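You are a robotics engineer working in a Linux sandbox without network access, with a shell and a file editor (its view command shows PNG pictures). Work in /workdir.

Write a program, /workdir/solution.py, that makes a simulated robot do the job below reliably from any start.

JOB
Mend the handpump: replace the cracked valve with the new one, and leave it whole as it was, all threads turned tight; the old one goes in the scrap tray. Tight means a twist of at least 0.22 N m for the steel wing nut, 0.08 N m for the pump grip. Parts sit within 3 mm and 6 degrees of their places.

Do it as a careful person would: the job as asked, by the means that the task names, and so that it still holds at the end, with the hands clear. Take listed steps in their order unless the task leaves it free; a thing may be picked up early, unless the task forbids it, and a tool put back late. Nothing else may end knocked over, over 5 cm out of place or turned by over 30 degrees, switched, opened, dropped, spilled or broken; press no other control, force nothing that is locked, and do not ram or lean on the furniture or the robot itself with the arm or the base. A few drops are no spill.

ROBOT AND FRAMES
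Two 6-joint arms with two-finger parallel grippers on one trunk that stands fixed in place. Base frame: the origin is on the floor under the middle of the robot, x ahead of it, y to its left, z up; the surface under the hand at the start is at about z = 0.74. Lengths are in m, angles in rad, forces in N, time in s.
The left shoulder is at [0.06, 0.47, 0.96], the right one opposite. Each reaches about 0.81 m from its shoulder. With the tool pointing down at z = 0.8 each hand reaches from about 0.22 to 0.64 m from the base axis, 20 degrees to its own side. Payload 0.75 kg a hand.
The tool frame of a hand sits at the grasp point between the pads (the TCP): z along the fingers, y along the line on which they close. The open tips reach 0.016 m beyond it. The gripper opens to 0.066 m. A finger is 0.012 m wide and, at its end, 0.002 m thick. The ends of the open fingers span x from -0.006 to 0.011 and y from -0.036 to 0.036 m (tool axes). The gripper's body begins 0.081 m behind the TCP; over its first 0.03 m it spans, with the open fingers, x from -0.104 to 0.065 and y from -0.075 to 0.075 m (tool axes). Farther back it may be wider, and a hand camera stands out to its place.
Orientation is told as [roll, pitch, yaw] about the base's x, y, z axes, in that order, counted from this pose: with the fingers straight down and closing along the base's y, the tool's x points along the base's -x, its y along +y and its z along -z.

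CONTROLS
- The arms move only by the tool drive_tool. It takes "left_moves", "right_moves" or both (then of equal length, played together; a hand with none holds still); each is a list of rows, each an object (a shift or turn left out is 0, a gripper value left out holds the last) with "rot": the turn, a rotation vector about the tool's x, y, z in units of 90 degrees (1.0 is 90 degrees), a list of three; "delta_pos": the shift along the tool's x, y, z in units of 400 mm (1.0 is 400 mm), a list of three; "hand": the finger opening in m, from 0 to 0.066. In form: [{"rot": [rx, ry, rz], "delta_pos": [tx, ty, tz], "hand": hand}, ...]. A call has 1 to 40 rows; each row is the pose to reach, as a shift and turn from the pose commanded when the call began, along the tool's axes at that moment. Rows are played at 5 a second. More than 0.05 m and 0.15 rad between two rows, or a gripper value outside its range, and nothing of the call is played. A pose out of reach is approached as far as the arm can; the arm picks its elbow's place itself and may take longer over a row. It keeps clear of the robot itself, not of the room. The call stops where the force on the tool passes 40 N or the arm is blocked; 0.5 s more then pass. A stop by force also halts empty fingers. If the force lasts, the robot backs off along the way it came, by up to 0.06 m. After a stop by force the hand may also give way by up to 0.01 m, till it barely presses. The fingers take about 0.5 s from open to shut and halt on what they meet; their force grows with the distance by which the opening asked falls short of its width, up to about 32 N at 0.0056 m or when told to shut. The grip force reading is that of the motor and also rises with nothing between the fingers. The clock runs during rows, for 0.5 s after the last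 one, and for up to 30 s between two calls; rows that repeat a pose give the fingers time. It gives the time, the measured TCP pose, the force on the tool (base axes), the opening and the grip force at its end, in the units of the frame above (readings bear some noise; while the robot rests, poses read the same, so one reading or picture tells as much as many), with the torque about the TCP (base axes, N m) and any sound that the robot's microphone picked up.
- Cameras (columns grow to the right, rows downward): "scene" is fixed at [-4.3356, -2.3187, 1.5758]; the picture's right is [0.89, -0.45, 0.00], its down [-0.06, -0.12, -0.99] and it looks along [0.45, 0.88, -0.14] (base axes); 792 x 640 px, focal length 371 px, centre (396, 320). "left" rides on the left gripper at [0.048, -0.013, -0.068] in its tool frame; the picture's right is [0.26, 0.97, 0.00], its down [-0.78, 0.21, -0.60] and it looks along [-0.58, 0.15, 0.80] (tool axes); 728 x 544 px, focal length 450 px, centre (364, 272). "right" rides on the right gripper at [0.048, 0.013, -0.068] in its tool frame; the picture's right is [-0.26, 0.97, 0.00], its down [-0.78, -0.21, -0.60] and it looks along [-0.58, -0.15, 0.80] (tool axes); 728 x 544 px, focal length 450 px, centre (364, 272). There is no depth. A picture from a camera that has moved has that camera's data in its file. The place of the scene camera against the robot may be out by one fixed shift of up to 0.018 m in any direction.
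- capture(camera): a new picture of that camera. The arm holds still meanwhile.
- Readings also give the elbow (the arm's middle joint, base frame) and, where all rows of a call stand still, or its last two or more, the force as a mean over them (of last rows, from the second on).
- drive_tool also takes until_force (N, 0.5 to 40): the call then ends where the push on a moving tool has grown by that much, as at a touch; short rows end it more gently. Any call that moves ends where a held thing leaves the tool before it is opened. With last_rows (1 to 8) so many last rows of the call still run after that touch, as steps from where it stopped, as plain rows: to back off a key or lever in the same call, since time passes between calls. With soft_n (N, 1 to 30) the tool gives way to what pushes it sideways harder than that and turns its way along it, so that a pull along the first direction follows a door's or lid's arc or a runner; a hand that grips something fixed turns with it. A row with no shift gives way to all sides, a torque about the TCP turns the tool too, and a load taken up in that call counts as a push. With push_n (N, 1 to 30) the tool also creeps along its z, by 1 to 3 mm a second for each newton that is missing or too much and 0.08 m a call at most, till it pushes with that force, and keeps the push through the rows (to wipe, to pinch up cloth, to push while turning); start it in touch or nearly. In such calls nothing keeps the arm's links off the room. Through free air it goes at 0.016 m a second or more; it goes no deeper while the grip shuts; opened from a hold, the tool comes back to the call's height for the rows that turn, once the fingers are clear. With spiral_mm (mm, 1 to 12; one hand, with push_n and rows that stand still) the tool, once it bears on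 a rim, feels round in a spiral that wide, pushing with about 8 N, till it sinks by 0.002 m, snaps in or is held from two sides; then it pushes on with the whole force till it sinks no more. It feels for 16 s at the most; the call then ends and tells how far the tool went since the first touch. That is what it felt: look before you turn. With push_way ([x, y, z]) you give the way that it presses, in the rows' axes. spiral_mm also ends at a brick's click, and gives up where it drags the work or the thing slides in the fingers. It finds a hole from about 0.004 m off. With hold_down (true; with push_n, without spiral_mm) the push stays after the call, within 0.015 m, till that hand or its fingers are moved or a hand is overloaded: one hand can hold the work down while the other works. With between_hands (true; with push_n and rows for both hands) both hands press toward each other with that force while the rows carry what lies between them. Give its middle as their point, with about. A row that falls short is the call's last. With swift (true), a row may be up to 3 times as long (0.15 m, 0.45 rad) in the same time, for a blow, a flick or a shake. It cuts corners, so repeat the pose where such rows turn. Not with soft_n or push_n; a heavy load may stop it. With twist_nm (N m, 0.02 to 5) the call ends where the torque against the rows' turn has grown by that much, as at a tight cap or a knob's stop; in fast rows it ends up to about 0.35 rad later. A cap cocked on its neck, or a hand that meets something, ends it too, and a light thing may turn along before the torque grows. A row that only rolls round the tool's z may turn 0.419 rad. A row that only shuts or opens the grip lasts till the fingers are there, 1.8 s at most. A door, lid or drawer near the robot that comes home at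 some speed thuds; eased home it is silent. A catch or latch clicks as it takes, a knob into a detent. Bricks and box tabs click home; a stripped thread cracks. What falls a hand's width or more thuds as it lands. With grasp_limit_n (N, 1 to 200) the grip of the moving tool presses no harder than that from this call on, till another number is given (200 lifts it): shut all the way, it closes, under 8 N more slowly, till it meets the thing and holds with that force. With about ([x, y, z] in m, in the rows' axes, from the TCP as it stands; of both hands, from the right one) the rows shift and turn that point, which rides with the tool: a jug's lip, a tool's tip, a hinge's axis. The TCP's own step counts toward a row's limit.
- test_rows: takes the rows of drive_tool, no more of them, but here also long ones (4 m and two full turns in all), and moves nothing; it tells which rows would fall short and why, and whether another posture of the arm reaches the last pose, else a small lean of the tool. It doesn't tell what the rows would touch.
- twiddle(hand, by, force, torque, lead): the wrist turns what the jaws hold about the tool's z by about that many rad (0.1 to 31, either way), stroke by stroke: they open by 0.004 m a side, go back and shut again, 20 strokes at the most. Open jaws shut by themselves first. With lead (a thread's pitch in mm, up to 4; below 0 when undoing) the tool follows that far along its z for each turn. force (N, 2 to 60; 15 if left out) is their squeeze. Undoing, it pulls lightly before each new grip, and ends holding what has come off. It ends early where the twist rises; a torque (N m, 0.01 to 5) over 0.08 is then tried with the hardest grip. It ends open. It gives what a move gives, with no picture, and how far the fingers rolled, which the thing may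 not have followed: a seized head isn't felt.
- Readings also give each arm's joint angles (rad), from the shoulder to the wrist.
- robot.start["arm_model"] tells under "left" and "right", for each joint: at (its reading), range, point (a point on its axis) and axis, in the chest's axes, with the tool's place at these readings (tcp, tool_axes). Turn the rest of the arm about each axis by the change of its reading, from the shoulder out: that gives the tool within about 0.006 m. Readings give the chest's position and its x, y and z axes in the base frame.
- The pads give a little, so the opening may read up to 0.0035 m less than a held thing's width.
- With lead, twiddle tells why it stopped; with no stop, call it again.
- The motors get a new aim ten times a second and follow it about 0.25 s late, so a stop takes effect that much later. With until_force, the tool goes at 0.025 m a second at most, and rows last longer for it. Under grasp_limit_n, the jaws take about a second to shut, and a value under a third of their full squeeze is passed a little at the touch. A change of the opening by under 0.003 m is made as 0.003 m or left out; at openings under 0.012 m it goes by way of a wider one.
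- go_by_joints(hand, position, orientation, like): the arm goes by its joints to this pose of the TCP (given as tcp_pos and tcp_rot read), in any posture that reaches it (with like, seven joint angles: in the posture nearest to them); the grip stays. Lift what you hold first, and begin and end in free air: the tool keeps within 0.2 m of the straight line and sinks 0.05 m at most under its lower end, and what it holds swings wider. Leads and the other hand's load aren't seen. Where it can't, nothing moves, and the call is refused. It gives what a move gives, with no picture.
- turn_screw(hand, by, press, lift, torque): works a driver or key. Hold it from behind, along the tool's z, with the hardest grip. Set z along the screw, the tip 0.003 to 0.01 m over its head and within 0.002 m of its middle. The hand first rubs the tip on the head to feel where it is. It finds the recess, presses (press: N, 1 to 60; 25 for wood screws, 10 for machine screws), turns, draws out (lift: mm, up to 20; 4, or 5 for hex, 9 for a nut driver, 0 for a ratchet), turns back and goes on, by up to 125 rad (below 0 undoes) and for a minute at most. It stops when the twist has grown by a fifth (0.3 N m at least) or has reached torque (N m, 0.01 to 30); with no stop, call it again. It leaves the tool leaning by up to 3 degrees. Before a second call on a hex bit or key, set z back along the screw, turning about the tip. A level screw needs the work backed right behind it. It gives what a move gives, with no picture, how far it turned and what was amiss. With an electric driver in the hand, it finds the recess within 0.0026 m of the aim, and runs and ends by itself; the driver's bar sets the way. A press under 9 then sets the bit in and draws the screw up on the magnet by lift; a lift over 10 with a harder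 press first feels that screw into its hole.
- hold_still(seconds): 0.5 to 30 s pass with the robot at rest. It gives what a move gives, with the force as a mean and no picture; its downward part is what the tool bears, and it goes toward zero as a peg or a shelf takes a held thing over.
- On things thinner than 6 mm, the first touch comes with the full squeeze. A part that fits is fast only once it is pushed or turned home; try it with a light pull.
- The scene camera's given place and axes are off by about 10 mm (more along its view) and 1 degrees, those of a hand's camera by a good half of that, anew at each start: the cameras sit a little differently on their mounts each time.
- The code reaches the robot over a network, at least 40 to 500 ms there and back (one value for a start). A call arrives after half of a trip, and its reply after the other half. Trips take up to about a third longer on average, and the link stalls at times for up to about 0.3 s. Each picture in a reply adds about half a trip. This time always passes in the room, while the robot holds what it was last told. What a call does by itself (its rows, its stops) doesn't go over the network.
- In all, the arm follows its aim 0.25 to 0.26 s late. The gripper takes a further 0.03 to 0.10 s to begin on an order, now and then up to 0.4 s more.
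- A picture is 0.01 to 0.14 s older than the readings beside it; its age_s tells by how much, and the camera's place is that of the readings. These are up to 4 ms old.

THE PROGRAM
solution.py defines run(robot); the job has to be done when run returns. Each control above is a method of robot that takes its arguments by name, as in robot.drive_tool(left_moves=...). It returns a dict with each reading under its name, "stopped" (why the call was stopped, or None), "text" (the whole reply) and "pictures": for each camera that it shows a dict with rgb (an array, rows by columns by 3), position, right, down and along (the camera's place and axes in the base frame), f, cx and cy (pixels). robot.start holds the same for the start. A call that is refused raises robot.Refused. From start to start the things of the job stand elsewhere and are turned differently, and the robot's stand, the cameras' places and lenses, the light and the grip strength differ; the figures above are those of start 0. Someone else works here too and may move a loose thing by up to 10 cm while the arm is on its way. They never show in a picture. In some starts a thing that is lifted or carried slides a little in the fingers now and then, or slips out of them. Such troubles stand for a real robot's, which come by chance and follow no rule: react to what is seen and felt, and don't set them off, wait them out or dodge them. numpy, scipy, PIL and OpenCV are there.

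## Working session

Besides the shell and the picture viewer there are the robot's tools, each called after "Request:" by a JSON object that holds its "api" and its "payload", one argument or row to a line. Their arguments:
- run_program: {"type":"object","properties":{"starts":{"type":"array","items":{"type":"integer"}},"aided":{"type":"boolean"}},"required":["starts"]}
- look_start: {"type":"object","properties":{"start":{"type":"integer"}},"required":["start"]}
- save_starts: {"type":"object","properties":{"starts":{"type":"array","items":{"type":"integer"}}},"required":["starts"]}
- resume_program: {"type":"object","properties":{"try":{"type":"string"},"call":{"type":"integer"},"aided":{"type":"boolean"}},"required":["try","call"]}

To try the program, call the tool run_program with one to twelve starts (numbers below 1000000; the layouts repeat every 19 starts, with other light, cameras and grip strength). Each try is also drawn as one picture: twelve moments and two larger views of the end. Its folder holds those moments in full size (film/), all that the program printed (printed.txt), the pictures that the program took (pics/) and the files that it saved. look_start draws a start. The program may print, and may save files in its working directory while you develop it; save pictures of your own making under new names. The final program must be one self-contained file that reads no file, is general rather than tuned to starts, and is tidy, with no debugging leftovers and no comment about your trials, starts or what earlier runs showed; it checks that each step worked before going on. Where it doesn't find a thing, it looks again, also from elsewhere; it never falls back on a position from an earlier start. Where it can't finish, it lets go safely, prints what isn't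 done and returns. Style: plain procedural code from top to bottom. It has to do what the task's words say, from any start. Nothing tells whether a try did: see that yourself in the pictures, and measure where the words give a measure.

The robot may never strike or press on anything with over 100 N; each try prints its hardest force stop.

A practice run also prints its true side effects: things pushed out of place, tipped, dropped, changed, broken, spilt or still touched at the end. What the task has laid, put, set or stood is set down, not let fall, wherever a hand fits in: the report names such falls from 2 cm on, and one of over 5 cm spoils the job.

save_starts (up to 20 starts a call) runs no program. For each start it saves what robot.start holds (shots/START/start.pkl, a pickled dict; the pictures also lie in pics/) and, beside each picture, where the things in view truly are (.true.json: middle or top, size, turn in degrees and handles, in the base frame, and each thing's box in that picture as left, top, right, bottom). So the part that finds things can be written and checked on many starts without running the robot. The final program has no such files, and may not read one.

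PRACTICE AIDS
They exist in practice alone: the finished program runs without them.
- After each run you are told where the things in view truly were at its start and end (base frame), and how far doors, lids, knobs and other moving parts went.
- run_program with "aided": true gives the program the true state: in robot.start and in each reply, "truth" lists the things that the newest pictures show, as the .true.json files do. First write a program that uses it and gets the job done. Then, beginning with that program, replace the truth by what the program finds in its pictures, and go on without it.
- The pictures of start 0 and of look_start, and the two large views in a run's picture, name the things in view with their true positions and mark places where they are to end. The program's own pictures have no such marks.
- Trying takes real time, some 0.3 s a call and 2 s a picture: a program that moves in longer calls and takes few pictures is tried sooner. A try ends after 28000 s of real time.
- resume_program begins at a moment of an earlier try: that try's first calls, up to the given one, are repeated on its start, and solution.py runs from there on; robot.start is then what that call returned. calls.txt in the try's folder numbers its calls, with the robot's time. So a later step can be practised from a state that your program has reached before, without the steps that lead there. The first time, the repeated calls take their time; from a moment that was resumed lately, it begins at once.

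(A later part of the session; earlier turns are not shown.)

```bash
cd /workdir; cat dev/p67_fallen.py dev/p65_carry.py
```

```text
# ---------------------------------------------------------------- parts that have fallen

FALLEN = [0.2, 0.2, 0.2, 0.006, 0.006, 0.006]
TURNS = np.radians(np.arange(-42, 43, 7))  # the leans with which a hand can set a part on the bench


def stencils(view, name):
    """A part in all attitudes, 0.2 m before the camera: its poses, and points with the layer that each should lie on.

    The points are in pixels from the middle, as at a distance of 1 m. The layers are those of `evidence`.
    """
    solids = [dict(solid, stuff=STUFFS.index("steel")) for solid in SHAPES[name]] if name in NUTS else SHAPES[name]
    points, poses, offsets, layers = skin(solids, 0.003), [], [], []
    some = lambda rows, count: rows[np.linspace(0, len(rows) - 1, count).astype(int)]
    for step in range(110):
        for roll in np.radians(np.arange(0, 180, 22.5)) if name in NUTS else [0.0]:
            axes = turn(2.4 * step * UP) @ turn([0, np.arccos(1 - (step + 0.5) / 55), 0]) @ turn(roll * UP)
            poses.append(pose(0.2 * UP - axes @ points.mean(0), axes))
            _, pixels, normals, before, after = visible_edges(view, moved(solids, poses[-1]), np.eye(4), 4.0)
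            outward = 1 * (after == STUFFS.index("room")) - (before == STUFFS.index("room"))
            inside, outside = (some((pixels + way * outward[:, None] * normals)[outward != 0], 20) for way in (-5, 9))
            offsets.append(np.vstack([some(pixels, 60), inside, outside]))
            layers.append(np.r_[way_of(some(normals, 60)), [8] * 20, [9] * 20])
    return poses, 0.2 * (np.array(offsets) - view["centre"]), np.array(layers)


def evidence(view, name, stuffs, usable):
    """Eight layers of edges, one that tells where the picture has a part's colour and one where it has that of the stuffs."""
    like = lambda tints: np.clip(1.6 - np.abs(view["tint"][..., :1] - tints).min(2) / 0.11, -1, 1)
    own = TINT_TABLE[[solid["stuff"] for solid in SHAPES[name]], 0]
    return np.vstack([edge_maps(view, usable), [like(own), like(TINT_TABLE[stuffs, :1])]]).astype(np.float32)


def fallen_guesses(arm, view, name, middle, radius):
    """Poses near a place, in any attitude and resting on anything that is known, at which the picture shows a part."""
    thing, camera, cell, margin = arm["things"][name], view["camera"], 4, 300
    shape, size = tuple(view["size"][::-1] // cell), tuple(int(n) for n in view["size"])
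    enlarged = lambda cells: cv2.resize(cells.reshape(shape).astype(np.uint8), size, interpolation=cv2.INTER_NEAREST)
    pixels = np.dstack(np.indices(shape)[::-1]).reshape(-1, 2) * cell + cell // 2
    rays = rays_through(view, camera, pixels)
    stuffs, depth, index = stuff_along(scenery(arm, view, [name]), camera[:3, 3], rays)
    x, y, z = apply(inverse(arm["base"]), camera[:3, 3] + np.minimum(depth, 9)[:, None] * rays).T
    free = np.isin(stuffs, [STUFFS.index(stuff) for stuff in ("board", "blue") + (() if name in NUTS else ("steel",))])
    free |= (index == 0) & (x > PLATFORM[0]) & (x < WORK_AREA[0] - 0.06) & (y > WORK_AREA[1])
    plain = cv2.morphologyEx(index.reshape(shape).astype(np.float32), cv2.MORPH_GRADIENT, np.ones((2, 2))).ravel() == 0
    maps = evidence(view, name, enlarged(stuffs), enlarged(free & plain))
    promise = cv2.blur(maps[:8].max(0) * (cv2.dilate(maps[8], np.ones((5, 5))) > 0), (41, 41))
    promise *= np.clip(cv2.blur(maps[9], (101, 101)) + 0.3, 0, 0.6)
    depths = np.c_[depth, cv2.erode(np.where(free, depth, 9.0).reshape(shape), np.ones((15, 15))).ravel()].clip(0, 9) - 0.012
    depths[np.linalg.norm(camera[:3, 3] + depths[..., None] * rays[:, None] - middle, axis=2) > radius] = 0
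    cells = np.argsort(-promise[pixels[:, 1], pixels[:, 0]] * depths.any(1))[:2500]
    if "stencils" not in thing:
        thing["stencils"] = stencils(view, name)
    poses, offsets, layers = thing["stencils"]
    maps, found, guesses = np.pad(maps, ((0, 0), (margin, margin), (margin, margin))), [], []
    for distance in 0.09 * 1.06 ** np.arange(29):
        columns, rows = np.moveaxis(margin + 0.5 + offsets / distance, 2, 0).astype(int)
        stencil = np.ravel_multi_index((layers, rows, columns), maps.shape)
        for i in cells[(np.abs(depths[cells] - distance) < 0.03 * distance + 0.002).any(1)]:
            scores = maps.take(stencil + pixels[i, 1] * maps.shape[2] + pixels[i, 0]).mean(1)
            found.append((scores.max(), above(poses[scores.argmax()], distance - 0.2), rays[i]))
    for score, at, ray in sorted(found, key=lambda item: -item[0])[:400]:
        at = pose(camera[:3, 3], turn(np.cross(camera[:3, 2], ray)) @ camera[:3, :3]) @ at
        if score > 0.35 and all(apart(at, other)[0] > 0.015 or apart(at, other)[1] > 0.5 for _, other in guesses):
            guesses.append((score, at))
    note("fallen", [(round(float(s), 2), np.round(a[:3, 3] * 1000), round(np.degrees(tilt_of(a)))) for s, a in guesses[:6]])  #dev
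    return [at for _, at in guesses[:12]]


def spot_fallen(arm, view, name, middle):
    """Look for a part in any attitude: in this picture, then from close by where it seems to be. Tells whether it is found."""
    places = []
    for guess in fallen_guesses(arm, view, name, middle, 0.3):
        place = apply(guess, GRIPS[name]["waist"] * UP)
        if all(np.linalg.norm(place - other) > 0.04 for other in places):
            places.append(place)
    for place, swing in itertools.product(places[:2], (0.0, 1.0)):
        view = look_at(arm, place, 0.18, 0.0, swing)
        if view and best_fit(arm, view, name, fallen_guesses(arm, view, name, place, 0.04), FALLEN, (10, 6, 4, 3), 0.7):
            return True
    return False


def stands(thing):
    return abs(thing["at"][2, 3]) < 0.006 and tilt_of(thing["at"]) < 0.2


def way_to_right(arm, name):
    """The best way to take a fallen part so that the hand can then turn it upright: (cost, hand poses, opening), or None."""
    thing, grip = arm["things"][name], GRIPS[name]
    at, points = thing["at"], apply(thing["at"], thing["skin"])
    usual, across = [at @ grasp for lean in LEANS for grasp in grasps_of(name, lean)], []
    for azimuth, lean in itertools.product(np.radians(np.arange(0, 360, 10)), np.r_[LEANS, -LEANS[1:]]):
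        axes, waist = tool_axes(azimuth, lean), apply(at, grip["waist"] * UP)
        depth = min((waist[2] - points[:, 2].min() - 0.005 * abs(np.sin(lean))) / np.cos(lean), 0.009)
        if tilt_of(at) > 0.3 and not 0.1 < abs(axes[:, 1] @ at[:3, 2]) < 0.99:
            across.append(tips_at(waist + depth * axes[:, 2], axes))
    ways = []
    for hands, opening in ((usual, grip["opening"]), (across, grip["span"])):
        tilts = [min(tilt_of(pose(axes=tool_axes(0, lean)) @ inverse(hand) @ at) for lean in TURNS) for hand in hands]
        ways.append(best_of(arm, [(2 * max(tilt - 0.15, 0) + awkwardness(arm, hand), [above(hand, 0.003), above(hand, HOVER)],
                                   hand, opening) for tilt, hand in zip(tilts, hands)], opening, [name], 0.006))
    return min(filter(None, ways), key=lambda way: way[0], default=None)


def stand_up(arm, name):
    """Take a fallen part, and put it on the bench as nearly upright as the hand can turn it."""
    thing = arm["things"][name]
    ways = [(way, one) for one in (arm, arm["other"]) for way in [way_to_right(one, name)] if way]
    if not ways:
        raise Trouble(f"no hand can get at the {name} where it has fallen")
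    (_, (_, over), hand, opening), arm = min(ways, key=lambda item: item[0][0] + 0.5 * (item[1]["side"] == "right"))
    note("stand up", name, arm["side"], "tilt", np.degrees(tilt_of(thing["at"])), "lean", np.degrees(np.arccos(-hand[2, 2])), opening)  #dev
    make_way(arm["other"])
    go(arm, over, opening)
    glide(arm, hand, 0.003, glide(arm, above(hand, 0.012), 0.008))
    set_grip(arm, 0.0)
    if arm["gap"] < 0.008:
        set_grip(arm, opening)
        return glide(arm, over, 0.012)
    count_as_held(arm, [name])
    glide(arm, over, 0.006)
    see_in_hand(arm, look(arm), name)
    place, options = free_place([arm] if arm["side"] == "left" else [arm, arm["other"]], name), []
    for azimuth, lean in itertools.product(np.radians(np.arange(0, 360, 15)), TURNS):
        at = pose(axes=tool_axes(azimuth, lean)) @ thing["in_hand"]
        hand = pose(place - [*at[:2, 3], apply(at, thing["skin"])[:, 2].min() - 0.001], tool_axes(azimuth, lean))
        options.append((3 * tilt_of(at) + 0.5 * awkwardness(arm, hand), [hand, above(hand, HOVER)]))
    way = best_of(arm, options, opening, wanted=0.006)
    if way is None:
        raise Trouble(f"the {name} cannot be put on the bench as it is held")
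    go(arm, way[1][1])
    glide(arm, way[1][0], 0.004)
    note("put with tilt", np.degrees(tilt_of(place_of(thing))))  #dev
    count_as_let_go(arm)
    set_grip(arm, opening)
    glide(arm, above(way[1][0], HOVER), 0.012)


def recover(arm, name):
    """Find a part that may have moved or fallen. Unless it is in the pump or the tray, it ends standing on the bench."""
    thing = arm["things"][name]
    for _ in range(6):
        near_home = thing["at"] is not None and np.linalg.norm((thing["at"][:3, 3] - HOMES[name])[:2]) < 0.05
        if near_home and find_in_pump(arm, name):
            return
        try:
            find(arm, name, fallen=True)
        except Trouble:
            thing["at"] = pose(HOMES[name])
            if find_in_pump(arm, name):
                return
            raise
        if stands(thing) or (name == "old valve" and in_tray(arm["things"])):
            return
        try:
            stand_up(arm, name)
        except Slipped as slip:
            print(slip)
    raise Trouble(f"the {name} does not come to stand upright")
# ---------------------------------------------------------------- carrying the small parts

LEANS = np.radians([0, 7, 14, 21, 28, 35, 42])
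HOVER = 0.045
NUDGES = 0.001 * np.array([(0, 0, 0), (0, 0, 0), (1, 0, 0), (-1, 0, 0), (0, 1, 0), (0, -1, 0),
                           (1.5, 1.5, 0), (-1.5, -1.5, 0), (1.5, -1.5, 0), (-1.5, 1.5, 0)])


def grasps_of(name, lean):
    """The hand's poses, in a part's own frame, from which it can be taken with this lean."""
    azimuths = [90, -90, 70, -70, 110, -110] if name in NUTS else np.arange(-180, 180, 10)
    height = GRIPS[name]["height"] + 0.004 * np.sin(lean)
    return [tips_at(height * UP, tool_axes(np.radians(azimuth), lean)) for azimuth in azimuths]


def awkwardness(arm, hand):
    """A cost for leaning the hand and for turning it away from the arm's own direction."""
    return np.arccos(np.clip(-hand[2, 2], -1, 1)) + 0.1 * abs(wrap(heading(-hand[:3, 0]) - bearing(arm, hand[:3, 3])))


def way_to_take(arm, name, at, leans):
    """The best way to take a part at a pose: (cost, [hand, hand above it]), or None. Leans come with their costs."""
    last = arm["things"][name].get("grasp")
    options = [(cost + awkwardness(arm, at @ grasp) + (0 if last is None else 0.3 * (apart(grasp, last)[1] > 0.1))
                + (abs(grasp[1, 1]) if name in NUTS else 0), [at @ grasp, above(at @ grasp, HOVER)])
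               for lean, cost in leans.items() for grasp in grasps_of(name, lean)]
    return best_of(arm, options, GRIPS[name]["opening"], [name])


def leans_for(arm, name, place):
    """The leans with which a part can be set down at a place, with their costs."""
    leans = {}
    for lean in LEANS:
        turns = np.radians([0, 45, 90, 135]) if name in NUTS else [0.0]
        ways = [way_to_take(arm, name, spun(yaw, place), {lean: 0.0}) for yaw in turns]
        if any(ways):
            leans[lean] = min(way[0] for way in ways if way) - lean
    return leans


def take(arm, name, leans):
    """Pick a part up, after a last look at it from close by."""
    thing = arm["things"][name]
    make_way(arm["other"])
    for _ in range(3):
        way = way_to_take(arm, name, thing["at"], leans)
        if way is None:
            raise Slipped(f"the {arm['side']} hand cannot get at the {name}")
        grasp, before = inverse(thing["at"]) @ way[1][0], thing["at"]
        go(arm, way[1][1], GRIPS[name]["opening"])
        view = look(arm)
        if not (spot(arm, view, name, before[:3, 3], 0.05) if on_bench(thing) else see_in_pump(arm, view, name)):
            raise Slipped(f"the {name} is not where it was")
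        hand = (thing["at"] if name in NUTS else pose(thing["at"][:3, 3], before[:3, :3])) @ grasp
        if (np.array(apart(hand, way[1][0])) < (0.008, 0.2)).all() and joints_for(arm, above(hand, 0.035)) is not None:
            break
    else:
        raise Slipped(f"the {name} does not keep its place")
    glide(arm, hand, 0.003, glide(arm, above(hand, 0.008), 0.01))
    set_grip(arm, 0.0)
    if abs(arm["gap"] - GRIPS[name]["width"]) > 0.004:
        set_grip(arm, GRIPS[name]["opening"], 1)
        glide(arm, above(hand, HOVER), 0.012)
        raise Slipped(f"the fingers missed the {name}")
    count_as_held(arm, [name])
    thing["grasp"], thing["in_hand"][1, 3] = grasp, inverse(grasp)[1, 3]
    glide(arm, above(hand, 0.03), 0.008)


def see_in_hand(arm, view, name):
    """Measure how a part sits in the fingers."""
    at = place_of(arm["things"][name])
    guesses = [at] + [about(hand_at(arm)[:3, 3], way * 0.25 * hand_at(arm)[:3, 1]) @ at for way in (-1, 1)]
    return best_fit(arm, view, name, guesses, IN_FINGERS, (16, 8, 4, 3), least=0.5)


def way_to_put(arm, name, place, height=HOVER):
    """The best pose for a held part, upright at a place, or None."""
    thing = arm["things"][name]
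    options = []
    for yaw in np.radians(np.arange(-180, 180, 10)):
        hand = spun(yaw, place) @ inverse(thing["in_hand"])
        cost = awkwardness(arm, hand) + (abs(yaw) if name == "cage" and place[2] > SEAT_FLOOR else 0)
        options.append((cost, [above(hand, min(height, 0.02)), above(hand, HOVER)], spun(yaw, place)))
    way = best_of(arm, options, arm["gap"] + 0.012, ["new valve"] if name == "cage" else [])
    return None if way is None else way[2]


def bring_over(arm, name, place, height):
    """Carry a held part, upright, to a height above a place. Returns the pose that it is to have there."""
    at = way_to_put(arm, name, place, height)
    if at is None:
        raise Slipped(f"the {name} cannot be put there as it is held")
    go(arm, above(at @ inverse(arm["things"][name]["in_hand"]), height))
    return at


def let_go(arm, name):
    count_as_let_go(arm)
    set_grip(arm, GRIPS[name]["opening"])
    glide(arm, above(hand_at(arm), HOVER), 0.012)


def lower(arm, name, at):
    """Stand a held part at a pose that it hangs over."""
    thing = arm["things"][name]
    hand = at @ inverse(thing["in_hand"])
    glide(arm, above(hand, -0.001), 0.003, glide(arm, above(hand, 0.008), 0.01))
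    let_go(arm, name)
    thing["at"] = spun(yaw_of(thing["at"]), [*thing["at"][:2, 3], at[2, 3]])


def set_down(arm, name, place):
    """Stand a held part on the bench, and see that it stands."""
    at = bring_over(arm, name, place, HOVER)
    see_in_hand(arm, look(arm), name)
    lower(arm, name, at)
    if not spot(arm, look(arm), name, place, 0.05):
        raise Slipped(f"the {name} does not stand where it was put")


def fit_in(arm, name, place, rim):
    """Lower a held part into its narrow place in the pump. Where it misses, it stays `rim` higher and is tried again."""
    thing = arm["things"][name]
    at = bring_over(arm, name, place, rim + (0.018 if name == "cage" else 0.013))
    for nudge in NUDGES:
        view = look(arm)
        sight_pump(arm, view)
        see_in_hand(arm, view, name)
        hand = pose(nudge) @ at @ inverse(thing["in_hand"])
        lead = home_in(arm, above(hand, rim + 0.003), 0.008)
        glide(arm, above(hand, rim - 0.0055), 0.002, lead, above(hand, rim + 0.003))
        if name in NUTS:
            see_in_hand(arm, look(arm), name)
        miss = place_of(thing)[:3, 3] - place
        note("in", name, miss * 1000)  #dev
        if miss[2] < rim - 0.0025 and np.hypot(*miss[:2]) < (0.0018 if name in NUTS else 0.003):
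            if rim > 0.006:
                glide(arm, above(hand, -0.0005), 0.003, lead, above(hand, rim - 0.0055))
            let_go(arm, name)
            thing["at"] = at
            return
        glide(arm, above(hand, rim + 0.013), 0.005)
    glide(arm, above(hand, HOVER), 0.008)
    set_down(arm, name, free_place([arm], name))
    raise Slipped(f"the {name} does not go into its place")


def free_place(arms, name):
    """A place on the bench that is clear of all things and in easy reach: before the pump, or between two arms."""
    arm = arms[0]
    wanted = np.array([-0.165, 0.07]) if len(arms) == 1 else apply(arm["base"], [0.32, 0.0, BENCH_HEIGHT])[:2]
    cloud = np.vstack([apply(place_of(thing), thing["skin"])[::5, :2] for other, thing in arm["things"].items()
                       if other != name and place_of(thing) is not None])
    steps = np.arange(-0.25, 0.251, 0.01)
    shifts = sorted(np.dstack(np.meshgrid(steps, steps)).reshape(-1, 2), key=np.linalg.norm)
    for farthest in (0.56, 0.6, 0.65):
        for place in np.c_[wanted + shifts, np.zeros(len(shifts))]:
            world = apply(inverse(arm["base"]), place)
            reaches = [np.linalg.norm((world - one["shoulder"])[:2]) for one in arms]
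            in_the_way = np.linalg.norm(place) < 0.165 or (place[1] > 0.09 and place[0] > -0.16)
            if (world[0] > 0.3 and 0.23 < min(reaches) and max(reaches) < farthest and not in_the_way
                    and np.linalg.norm(cloud - place[:2], axis=1).min() > 0.055):
                return place
    raise Trouble(f"there is no room on the bench for the {name}")


def fetch(arm, name, place):
    """Get a part into the hand so that it can be put at a place; by way of the bench, where need be."""
    thing = arm["things"][name]
    if thing["holder"] is arm and way_to_put(arm, name, place) is not None:
        return
    leans = leans_for(arm, name, place)
    for one in (arm, arm["other"]):
        may_take = not thing["holder"] and (on_bench(thing) or one["side"] == "left")
        if may_take and one is arm and way_to_take(arm, name, thing["at"], leans):
            break
        if may_take or thing["holder"] is one:
            between = free_place([arm] if one is arm and arm["side"] == "left" else [arm, arm["other"]], name)
            leans_between = leans_for(one, name, between)
            if may_take and way_to_take(one, name, thing["at"], leans_between):
                take(one, name, leans_between)
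            if thing["holder"] is one:
                set_down(one, name, between)
                break
    take(arm, name, leans)
```

```bash
cd /workdir; cat dev/p00_head.py dev/p10_math.py dev/p20_solids.py dev/p25_parts.py
```

```text
import heapq
import itertools

import cv2
import numpy as np
from scipy.optimize import least_squares
from scipy.spatial.transform import Rotation

# ---------------------------------------------------------------- poses

UP = np.array([0.0, 0.0, 1.0])
FINGERS_DOWN = np.diag([-1.0, 1.0, -1.0])


def turn(vector):
    return cv2.Rodrigues(np.array(vector, float))[0]


def turn_vector(matrix):
    return Rotation.from_matrix(matrix).as_rotvec()


def pose(place=(0, 0, 0), axes=None):
    out = np.eye(4)
    out[:3, 3] = place
    if axes is not None:
        out[:3, :3] = axes
    return out


def inverse(frame):
    return pose(-frame[:3, :3].T @ frame[:3, 3], frame[:3, :3].T)


def apply(frame, points):
    return np.asarray(points, float) @ frame[:3, :3].T + frame[:3, 3]


def about(pivot, vector, shift=(0, 0, 0)):
    """The motion that turns round a pivot and then shifts."""
    axes = turn(vector)
    pivot = np.asarray(pivot, float)
    return pose(pivot - axes @ pivot + shift, axes)


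def unit(vector):
    vector = np.asarray(vector, float)
    return vector / np.maximum(np.linalg.norm(vector, axis=-1, keepdims=True), 1e-12)


def wrap(angle, period=2 * np.pi):
    return (angle + period / 2) % period - period / 2


def heading(vector):
    return np.arctan2(vector[1], vector[0])


def spun(angle, place=(0, 0, 0)):
    return pose(place, turn([0, 0, angle]))


def above(frame, height):
    return pose(height * UP) @ frame


def yaw_of(frame):
    return heading(frame[:3, 0])


def tilt_of(frame):
    return np.arccos(np.clip(frame[2, 2], -1, 1))


# ---------------------------------------------------------------- shapes and how they look

TINTS = {  # (blue minus red, green excess), both as shares of the brightness
    "blue": (0.30, 0.0), "wood": (-0.27, 0.02), "board": (-0.27, 0.02), "steel": (0.0, 0.0), "chrome": (0.0, 0.0),
    "white": (-0.08, 0.0), "brass": (-0.36, 0.08), "red": (-0.45, -0.17),
    "leather": (-0.34, -0.03), "black": (-0.03, 0.0), "room": (-0.10, 0.02),
}
STUFFS = list(TINTS)
TINT_TABLE = np.array(list(TINTS.values()))
CLEAR_TINT = 0.14  # stuffs that differ by less are told apart by their brightness
HIDES, OUTLINE, CREASES = 0, 1, 2  # which of a solid's edges are looked for in pictures


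def frustum(low, high, stuff, frame=None, edges=OUTLINE):
    """The convex solid between two level outlines (anticlockwise, corner for corner)."""
    low, high = np.array(low, float), np.array(high, float)
    low_next, high_next = np.roll(low, -1, axis=0), np.roll(high, -1, axis=0)
    out = unit(np.cross(low_next - low, high - low))
    return dict(normals=np.vstack([out, UP, -UP]), offsets=np.r_[(out * low).sum(1), high[0, 2], -low[0, 2]],
                starts=np.vstack([low, high, low]), ends=np.vstack([low_next, high_next, high]),
                stuff=STUFFS.index(stuff), frame=np.eye(4) if frame is None else frame, edges=edges)


def prism(outline, low, high, stuff, frame=None, edges=OUTLINE):
    return frustum([(x, y, low) for x, y in outline], [(x, y, high) for x, y in outline], stuff, frame, edges)


def block(low, high, stuff, frame=None, edges=OUTLINE):
    outline = [(low[0], low[1]), (high[0], low[1]), (high[0], high[1]), (low[0], high[1])]
    return prism(outline, low[2], high[2], stuff, frame, edges)


def drum(start, end, radius, stuff, bore=0.0, edges=OUTLINE):
    """A cylinder, or a tube, between two points."""
    start, end = np.array(start, float), np.array(end, float)
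    z = unit(end - start)
    x = unit(np.cross([0.0, 1.0, 0.0] if abs(z[1]) < 0.9 else [1.0, 0.0, 0.0], z))
    return dict(radius=radius, bore=bore, length=np.linalg.norm(end - start), stuff=STUFFS.index(stuff),
                frame=pose(start, np.c_[x, np.cross(z, x), z]), edges=edges)


def post(y, low, high, radius, stuff, bore=0.0, edges=OUTLINE):
    return drum((0, y, low), (0, y, high), radius, stuff, bore, edges)


def rounded(corners, radii):
    """An outline with its corners rounded off."""
    corners = np.array(corners, float)
    out = []
    for i, (corner, radius) in enumerate(zip(corners, np.broadcast_to(radii, len(corners)))):
        back, on = unit(corners[i - 1] - corner), unit(corners[(i + 1) % len(corners)] - corner)
        half = np.arccos(back @ on) / 2
        centre = corner + unit(back + on) * radius / np.sin(half)
        first = heading(corner + back * radius / np.tan(half) - centre)
        for angle in first + np.linspace(0, np.pi - 2 * half, 4):
            out.append(centre + radius * np.array([np.cos(angle), np.sin(angle)]))
    return out


def moved(solids, frame, edges=CREASES):
    """The same solids in another place."""
    return [dict(solid, frame=frame @ solid["frame"], edges=min(solid["edges"], edges)) for solid in solids]


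def span_in_circle(origin, rays, radius):
    a = np.maximum(rays[:, 0] ** 2 + rays[:, 1] ** 2, 1e-12)
    b = rays[:, :2] @ origin[:2]
    root = b * b - a * (origin[:2] @ origin[:2] - radius ** 2)
    half = np.sqrt(np.maximum(root, 0))
    return np.where(root > 0, (-b - half) / a, np.inf), np.where(root > 0, (-b + half) / a, -np.inf)


def cast(solids, eye, rays):
    """For each ray from the eye: how far it goes, and which solid stops it (-1 for none)."""
    depth, index = np.full(len(rays), np.inf), np.full(len(rays), -1)
    for i, solid in enumerate(solids):
        origin = apply(inverse(solid["frame"]), eye)
        local = rays @ solid["frame"][:3, :3]
        if "radius" in solid:
            along = np.where(np.abs(local[:, 2]) < 1e-9, 1e-9, local[:, 2])
            one, two = -origin[2] / along, (solid["length"] - origin[2]) / along
            enter, leave = span_in_circle(origin, local, solid["radius"])
            enter, leave = np.maximum(enter, np.minimum(one, two)), np.minimum(leave, np.maximum(one, two))
            if solid["bore"]:
                hole_in, hole_out = span_in_circle(origin, local, solid["bore"])
                enter = np.where((hole_in <= enter) & (enter < hole_out), hole_out, enter)
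        else:
            rate = local @ solid["normals"].T
            reach = (solid["offsets"] - solid["normals"] @ origin) / np.where(np.abs(rate) < 1e-9, 1e-9, rate)
            enter = np.where(rate < 0, reach, -np.inf).max(1)
            leave = np.where(rate < 0, np.inf, reach).min(1)
        hit = (enter < leave) & (enter > 0) & (enter < depth)
        depth[hit], index[hit] = enter[hit], i
    return depth, index


def facing(solids, index, points):
    """The normals at points that lie on the solids given by index."""
    normals = np.zeros_like(points)
    for i in np.unique(index[index >= 0]):
        solid, here = solids[i], index == i
        local = apply(inverse(solid["frame"]), points[here])
        if "radius" in solid:
            on_end = np.minimum(local[:, 2:], solid["length"] - local[:, 2:]) < 1e-6
            local = np.where(on_end, np.sign(local[:, 2:] - 1e-5) * UP, unit(local * [1, 1, 0]))
        else:
            local = solid["normals"][(local @ solid["normals"].T - solid["offsets"]).argmax(1)]
        normals[here] = local @ solid["frame"][:3, :3].T
    return normals


def outline_points(solid, eye, pitch):
    """Points along a solid's edges and contours as seen from the eye, with their directions."""
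    origin = apply(inverse(solid["frame"]), eye)
    points, tangents = [], []
    if "radius" in solid:
        starts, ends = [], []
        for radius in (solid["radius"], solid["bore"]):
            if radius:
                angle = np.linspace(0, 2 * np.pi, max(12, int(2 * np.pi * radius / pitch)), endpoint=False)
                ring = np.c_[np.cos(angle), np.sin(angle), 0 * angle]
                for z in (0.0, solid["length"]):
                    points.append(radius * ring + z * UP)
                    tangents.append(np.cross(UP, ring))
        away = np.hypot(origin[0], origin[1])
        if away > solid["radius"]:
            for angle in heading(origin) + np.array([-1, 1]) * np.arccos(solid["radius"] / away):
                starts.append(solid["radius"] * np.array([np.cos(angle), np.sin(angle), 0]))
                ends.append(starts[-1] + solid["length"] * UP)
    else:
        starts, ends = solid["starts"], solid["ends"]
    for start, end in zip(starts, ends):
        count = max(1, int(np.linalg.norm(end - start) / pitch))
        points.append(start + (np.arange(count)[:, None] + 0.5) / count * (end - start))
        tangents.append(np.tile(unit(end - start), (count, 1)))
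    return apply(solid["frame"], np.vstack(points)), np.vstack(tangents) @ solid["frame"][:3, :3].T


def skin(solids, pitch=0.006):
    """Points all over the solids."""
    points = []
    for solid in solids:
        if "radius" in solid:
            angle = np.linspace(0, 2 * np.pi, 6 + int(2 * np.pi * solid["radius"] / pitch), endpoint=False)
            low = solid["radius"] * np.c_[np.cos(angle), np.sin(angle), 0 * angle]
            high = low + solid["length"] * UP
        else:
            starts, ends = np.split(solid["starts"], 3), np.split(solid["ends"], 3)
            counts = 1 + (np.linalg.norm(ends[0] - starts[0], axis=1) / pitch).astype(int)
            low, high = (np.vstack([np.linspace(a, b, n, endpoint=False) for a, b, n in zip(starts[i], ends[i], counts)])
                         for i in (0, 1))
        middle = high.mean(0)
        rings = 0 if solid.get("bore") else 1 + int(np.linalg.norm(high - middle, axis=1).min() / pitch)
        layers = [np.linspace(low, high, 2 + int(np.linalg.norm(high[0] - low[0]) / pitch)),
                  np.linspace(middle + 0 * high, high, rings, endpoint=False)]
        points.append(apply(solid["frame"], np.vstack([layer.reshape(-1, 3) for layer in layers])))
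    return np.vstack(points)


def distance_to(solids, points):
    """About how far the nearest of the points is from the solids (below zero inside one)."""
    least = 1.0
    for solid in solids if len(points) else []:
        local = apply(inverse(solid["frame"]), points)
        if "radius" in solid:
            away = np.maximum(np.hypot(local[:, 0], local[:, 1]) - solid["radius"],
                              np.maximum(-local[:, 2], local[:, 2] - solid["length"]))
        else:
            away = (solid["normals"] @ local.T - solid["offsets"][:, None]).max(0)
        least = min(least, away.min())
    return least


# ---------------------------------------------------------------- the parts
# The pump's frame: origin on the bench under the barrel, z up, the spout towards -x.

BENCH_HEIGHT = 0.74
ROD_Y = 0.06
ROD_TOP = 0.174
COVER_TOP = 0.162
SEAT_FLOOR, SEAT_RIM = 0.035, 0.045
BENCH = [block((-1.5, -1.5, -0.02), (1.5, 1.5, 0), "wood", edges=HIDES)]
FLANGE = np.array([(0.0475, 0), (0.0156, 0.0776), (-0.0156, 0.0776), (-0.0475, 0), (-0.0156, -0.0776), (0.0156, -0.0776)])
BASE = [
    block((-0.0593, -0.0994, 0), (0.0593, 0.0994, 0.0157), "board"),
    block((-0.0105, -0.1214, 0), (0.0105, 0.1214, 0.0045), "steel"),
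    prism(rounded(FLANGE, [0.0457, 0.0104, 0.0104] * 2), 0.0168, 0.0339, "blue"),
    prism(rounded(FLANGE - 0.0011 * unit(FLANGE), [0.0457, 0.0104, 0.0104] * 2), 0.0157, SEAT_FLOOR, "blue"),
    drum((0.03, 0, 0.025), (0.095, 0, 0.025), 0.008, "brass", edges=HIDES),
    post(0, SEAT_FLOOR, SEAT_RIM, 0.024, "brass", bore=0.021, edges=CREASES),
    post(0, SEAT_FLOOR, SEAT_RIM - 0.0002, 0.0212, "black", bore=0.0208, edges=HIDES),  # its inner wall lies in shade
    post(0, SEAT_FLOOR, SEAT_FLOOR + 0.0002, 0.0118, "black"),
    post(ROD_Y, SEAT_FLOOR, ROD_TOP, 0.0037, "steel"),
    post(-ROD_Y, SEAT_FLOOR, ROD_TOP, 0.0037, "steel"),
]
BARREL = [post(0, SEAT_FLOOR, 0.125, 0.0292, "white")]
HEAD = [
    post(0, 0.1179, 0.1532, 0.0337, "blue"),
    post(ROD_Y, 0.129, 0.1532, 0.0107, "blue"),
    post(-ROD_Y, 0.129, 0.1532, 0.0107, "blue"),
    block((-0.0053, -ROD_Y, 0.1292), (0.0053, ROD_Y, 0.1532), "blue"),
]
SPOUT = [drum((-0.0621, 0, 0.139), (-0.03, 0, 0.139), 0.00875, "blue"),
         drum((-0.0621, 0, 0.139), (-0.074, 0, 0.1272), 0.00875, "blue")]
COVER = [
    block((-0.0217, -0.074, 0.1532), (0.0217, 0.074, COVER_TOP), "blue"),
    prism([(0.0336, -0.013), (0.0336, 0.013), (0.0217, 0.026), (-0.0217, 0.026), (-0.0336, 0.013),
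           (-0.0336, -0.013), (-0.0217, -0.026), (0.0217, -0.026)], 0.1532, COVER_TOP, "blue"),
    post(0, COVER_TOP, 0.174, 0.0107, "brass"),
    post(ROD_Y, 0.161, COVER_TOP + 0.0001, 0.0053, "black"),
    post(-ROD_Y, 0.161, COVER_TOP + 0.0001, 0.0053, "black"),
]
PLUNGER = [
    post(0, COVER_TOP, 0.2, 0.0046, "steel"),
    post(0, 0.192, 0.21, 0.0087, "brass"),
    drum((-0.0421, 0, 0.214), (0.0421, 0, 0.214), 0.0109, "red"),
]

# The loose parts have their origin in the middle of their underside. A nut's wings lie along y.
WING_PLANE = pose(axes=np.array([[0.0, 0, 1], [1, 0, 0], [0, 1, 0]]))
WING = np.array([(0.007, 0.0011), (0.019, 0.0051), (0.0213, 0.0175), (0.0191, 0.0206), (0.0111, 0.02), (0.0069, 0.0105)])
NUT = [post(0, 0, 0.0115, 0.0089, "chrome", edges=CREASES), post(0, 0.011, 0.0116, 0.0043, "black"),
       prism(WING, -0.002, 0.002, "chrome", WING_PLANE, CREASES),
       prism(WING[::-1] * [-1, 1], -0.002, 0.002, "chrome", WING_PLANE, CREASES)]
STEM = post(0, 0.0056, 0.0218, 0.0069, "brass", edges=CREASES)
OLD_VALVE = [post(0, 0, 0.0036, 0.0203, "black"), post(0, 0.0048, 0.0056, 0.0119, "brass"), STEM]
NEW_VALVE = [post(0, 0, 0.0036, 0.0203, "leather"), post(0, 0.0036, 0.0056, 0.0119, "brass"), STEM]
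CAGE = [post(0, 0, 0.005, 0.0195, "brass", edges=HIDES), post(0, 0.005, 0.009, 0.024, "brass"),
        post(0, 0.009, 0.025, 0.02, "brass", edges=HIDES), post(0, 0.025, 0.0272, 0.024, "brass"),
        post(0, 0.0272, 0.029, 0.0222, "brass", edges=CREASES)]
RIM = np.array([(0.065, -0.042), (0.065, 0.042), (0.058, 0.049), (-0.058, 0.049),
                (-0.065, 0.042), (-0.065, -0.042), (-0.058, -0.049), (0.058, -0.049)])
TRAY_FLOOR = 0.004
TRAY = [prism(0.97 * RIM, 0, TRAY_FLOOR, "steel", edges=HIDES)] + [  # the outside of its walls mirrors the bench
    wall for a, b in zip(RIM, np.roll(RIM, -1, axis=0))
    for wall in (prism([a, b, 0.96 * b, 0.96 * a], TRAY_FLOOR, 0.029, "steel"),
                 prism([1.005 * a, 1.005 * b, 0.97 * b, 0.97 * a], 0, 0.0285, "wood", edges=HIDES))]

SHAPES = {"base": BASE, "barrel": BARREL + HEAD + SPOUT, "cover": COVER, "grip": PLUNGER, "left nut": NUT, "right nut": NUT,
          "cage": CAGE, "old valve": OLD_VALVE, "new valve": NEW_VALVE, "tray": TRAY}
NUTS = ("left nut", "right nut")
STACKED = ("barrel", "cover", "grip")
HOMES = {name: np.array(place, float) for name, place in {  # where the parts sit in the whole pump
    "base": (0, 0, 0), "barrel": (0, 0, 0), "cover": (0, 0, 0), "grip": (0, 0, 0),
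    "left nut": (0, ROD_Y, COVER_TOP), "right nut": (0, -ROD_Y, COVER_TOP),
    "old valve": (0, 0, SEAT_FLOOR), "new valve": (0, 0, SEAT_FLOOR), "cage": (0, 0, 0.04)}.items()}
# The fingertips' height, and the gap before and after; then the height and the gap for taking a part that has fallen over.
NUT_GRIP = dict(height=0.0035, opening=0.03, width=0.0163, waist=0.013, span=0.054)
VALVE_GRIP = dict(height=0.01, opening=0.028, width=0.0126, waist=0.002, span=0.054)
GRIPS = {"left nut": NUT_GRIP, "right nut": NUT_GRIP, "old valve": VALVE_GRIP, "new valve": VALVE_GRIP,
         "cage": dict(height=0.016, opening=0.062, width=0.047, waist=0.016, span=0.062)}

FINGER_END = 0.0165
TIPS = np.array([0.003, 0.0, FINGER_END])


def finger_piece(gap, side, near, far, edges=OUTLINE):
    """The stretch of a finger between two distances from its end, in the tool's frame."""
    def section(back):
        xs = (-0.0019 - 0.36 * back, 0.008 + 0.199 * back)
        ys = sorted([side * (gap / 2 + 0.1 * back), side * (gap / 2 + 0.0017 + 0.448 * back)])
        return [(xs[i], ys[j], FINGER_END - back) for i, j in ((0, 0), (1, 0), (1, 1), (0, 1))]

    return frustum(section(far), section(near), "black", edges=edges)


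def fingers(gap):
    """Both fingers as the hand's camera sees them."""
    solids = []
    for side in (-1, 1):
        solids += [finger_piece(gap, side, 0.0, 0.052), finger_piece(gap, side, 0.052, 0.09, edges=HIDES),
                   drum((0.015, side * (gap / 2 + 0.005), -0.056), (0.015, side * (gap / 2 + 0.032), -0.056),
                        0.019, "black", edges=HIDES)]
    return solids
```

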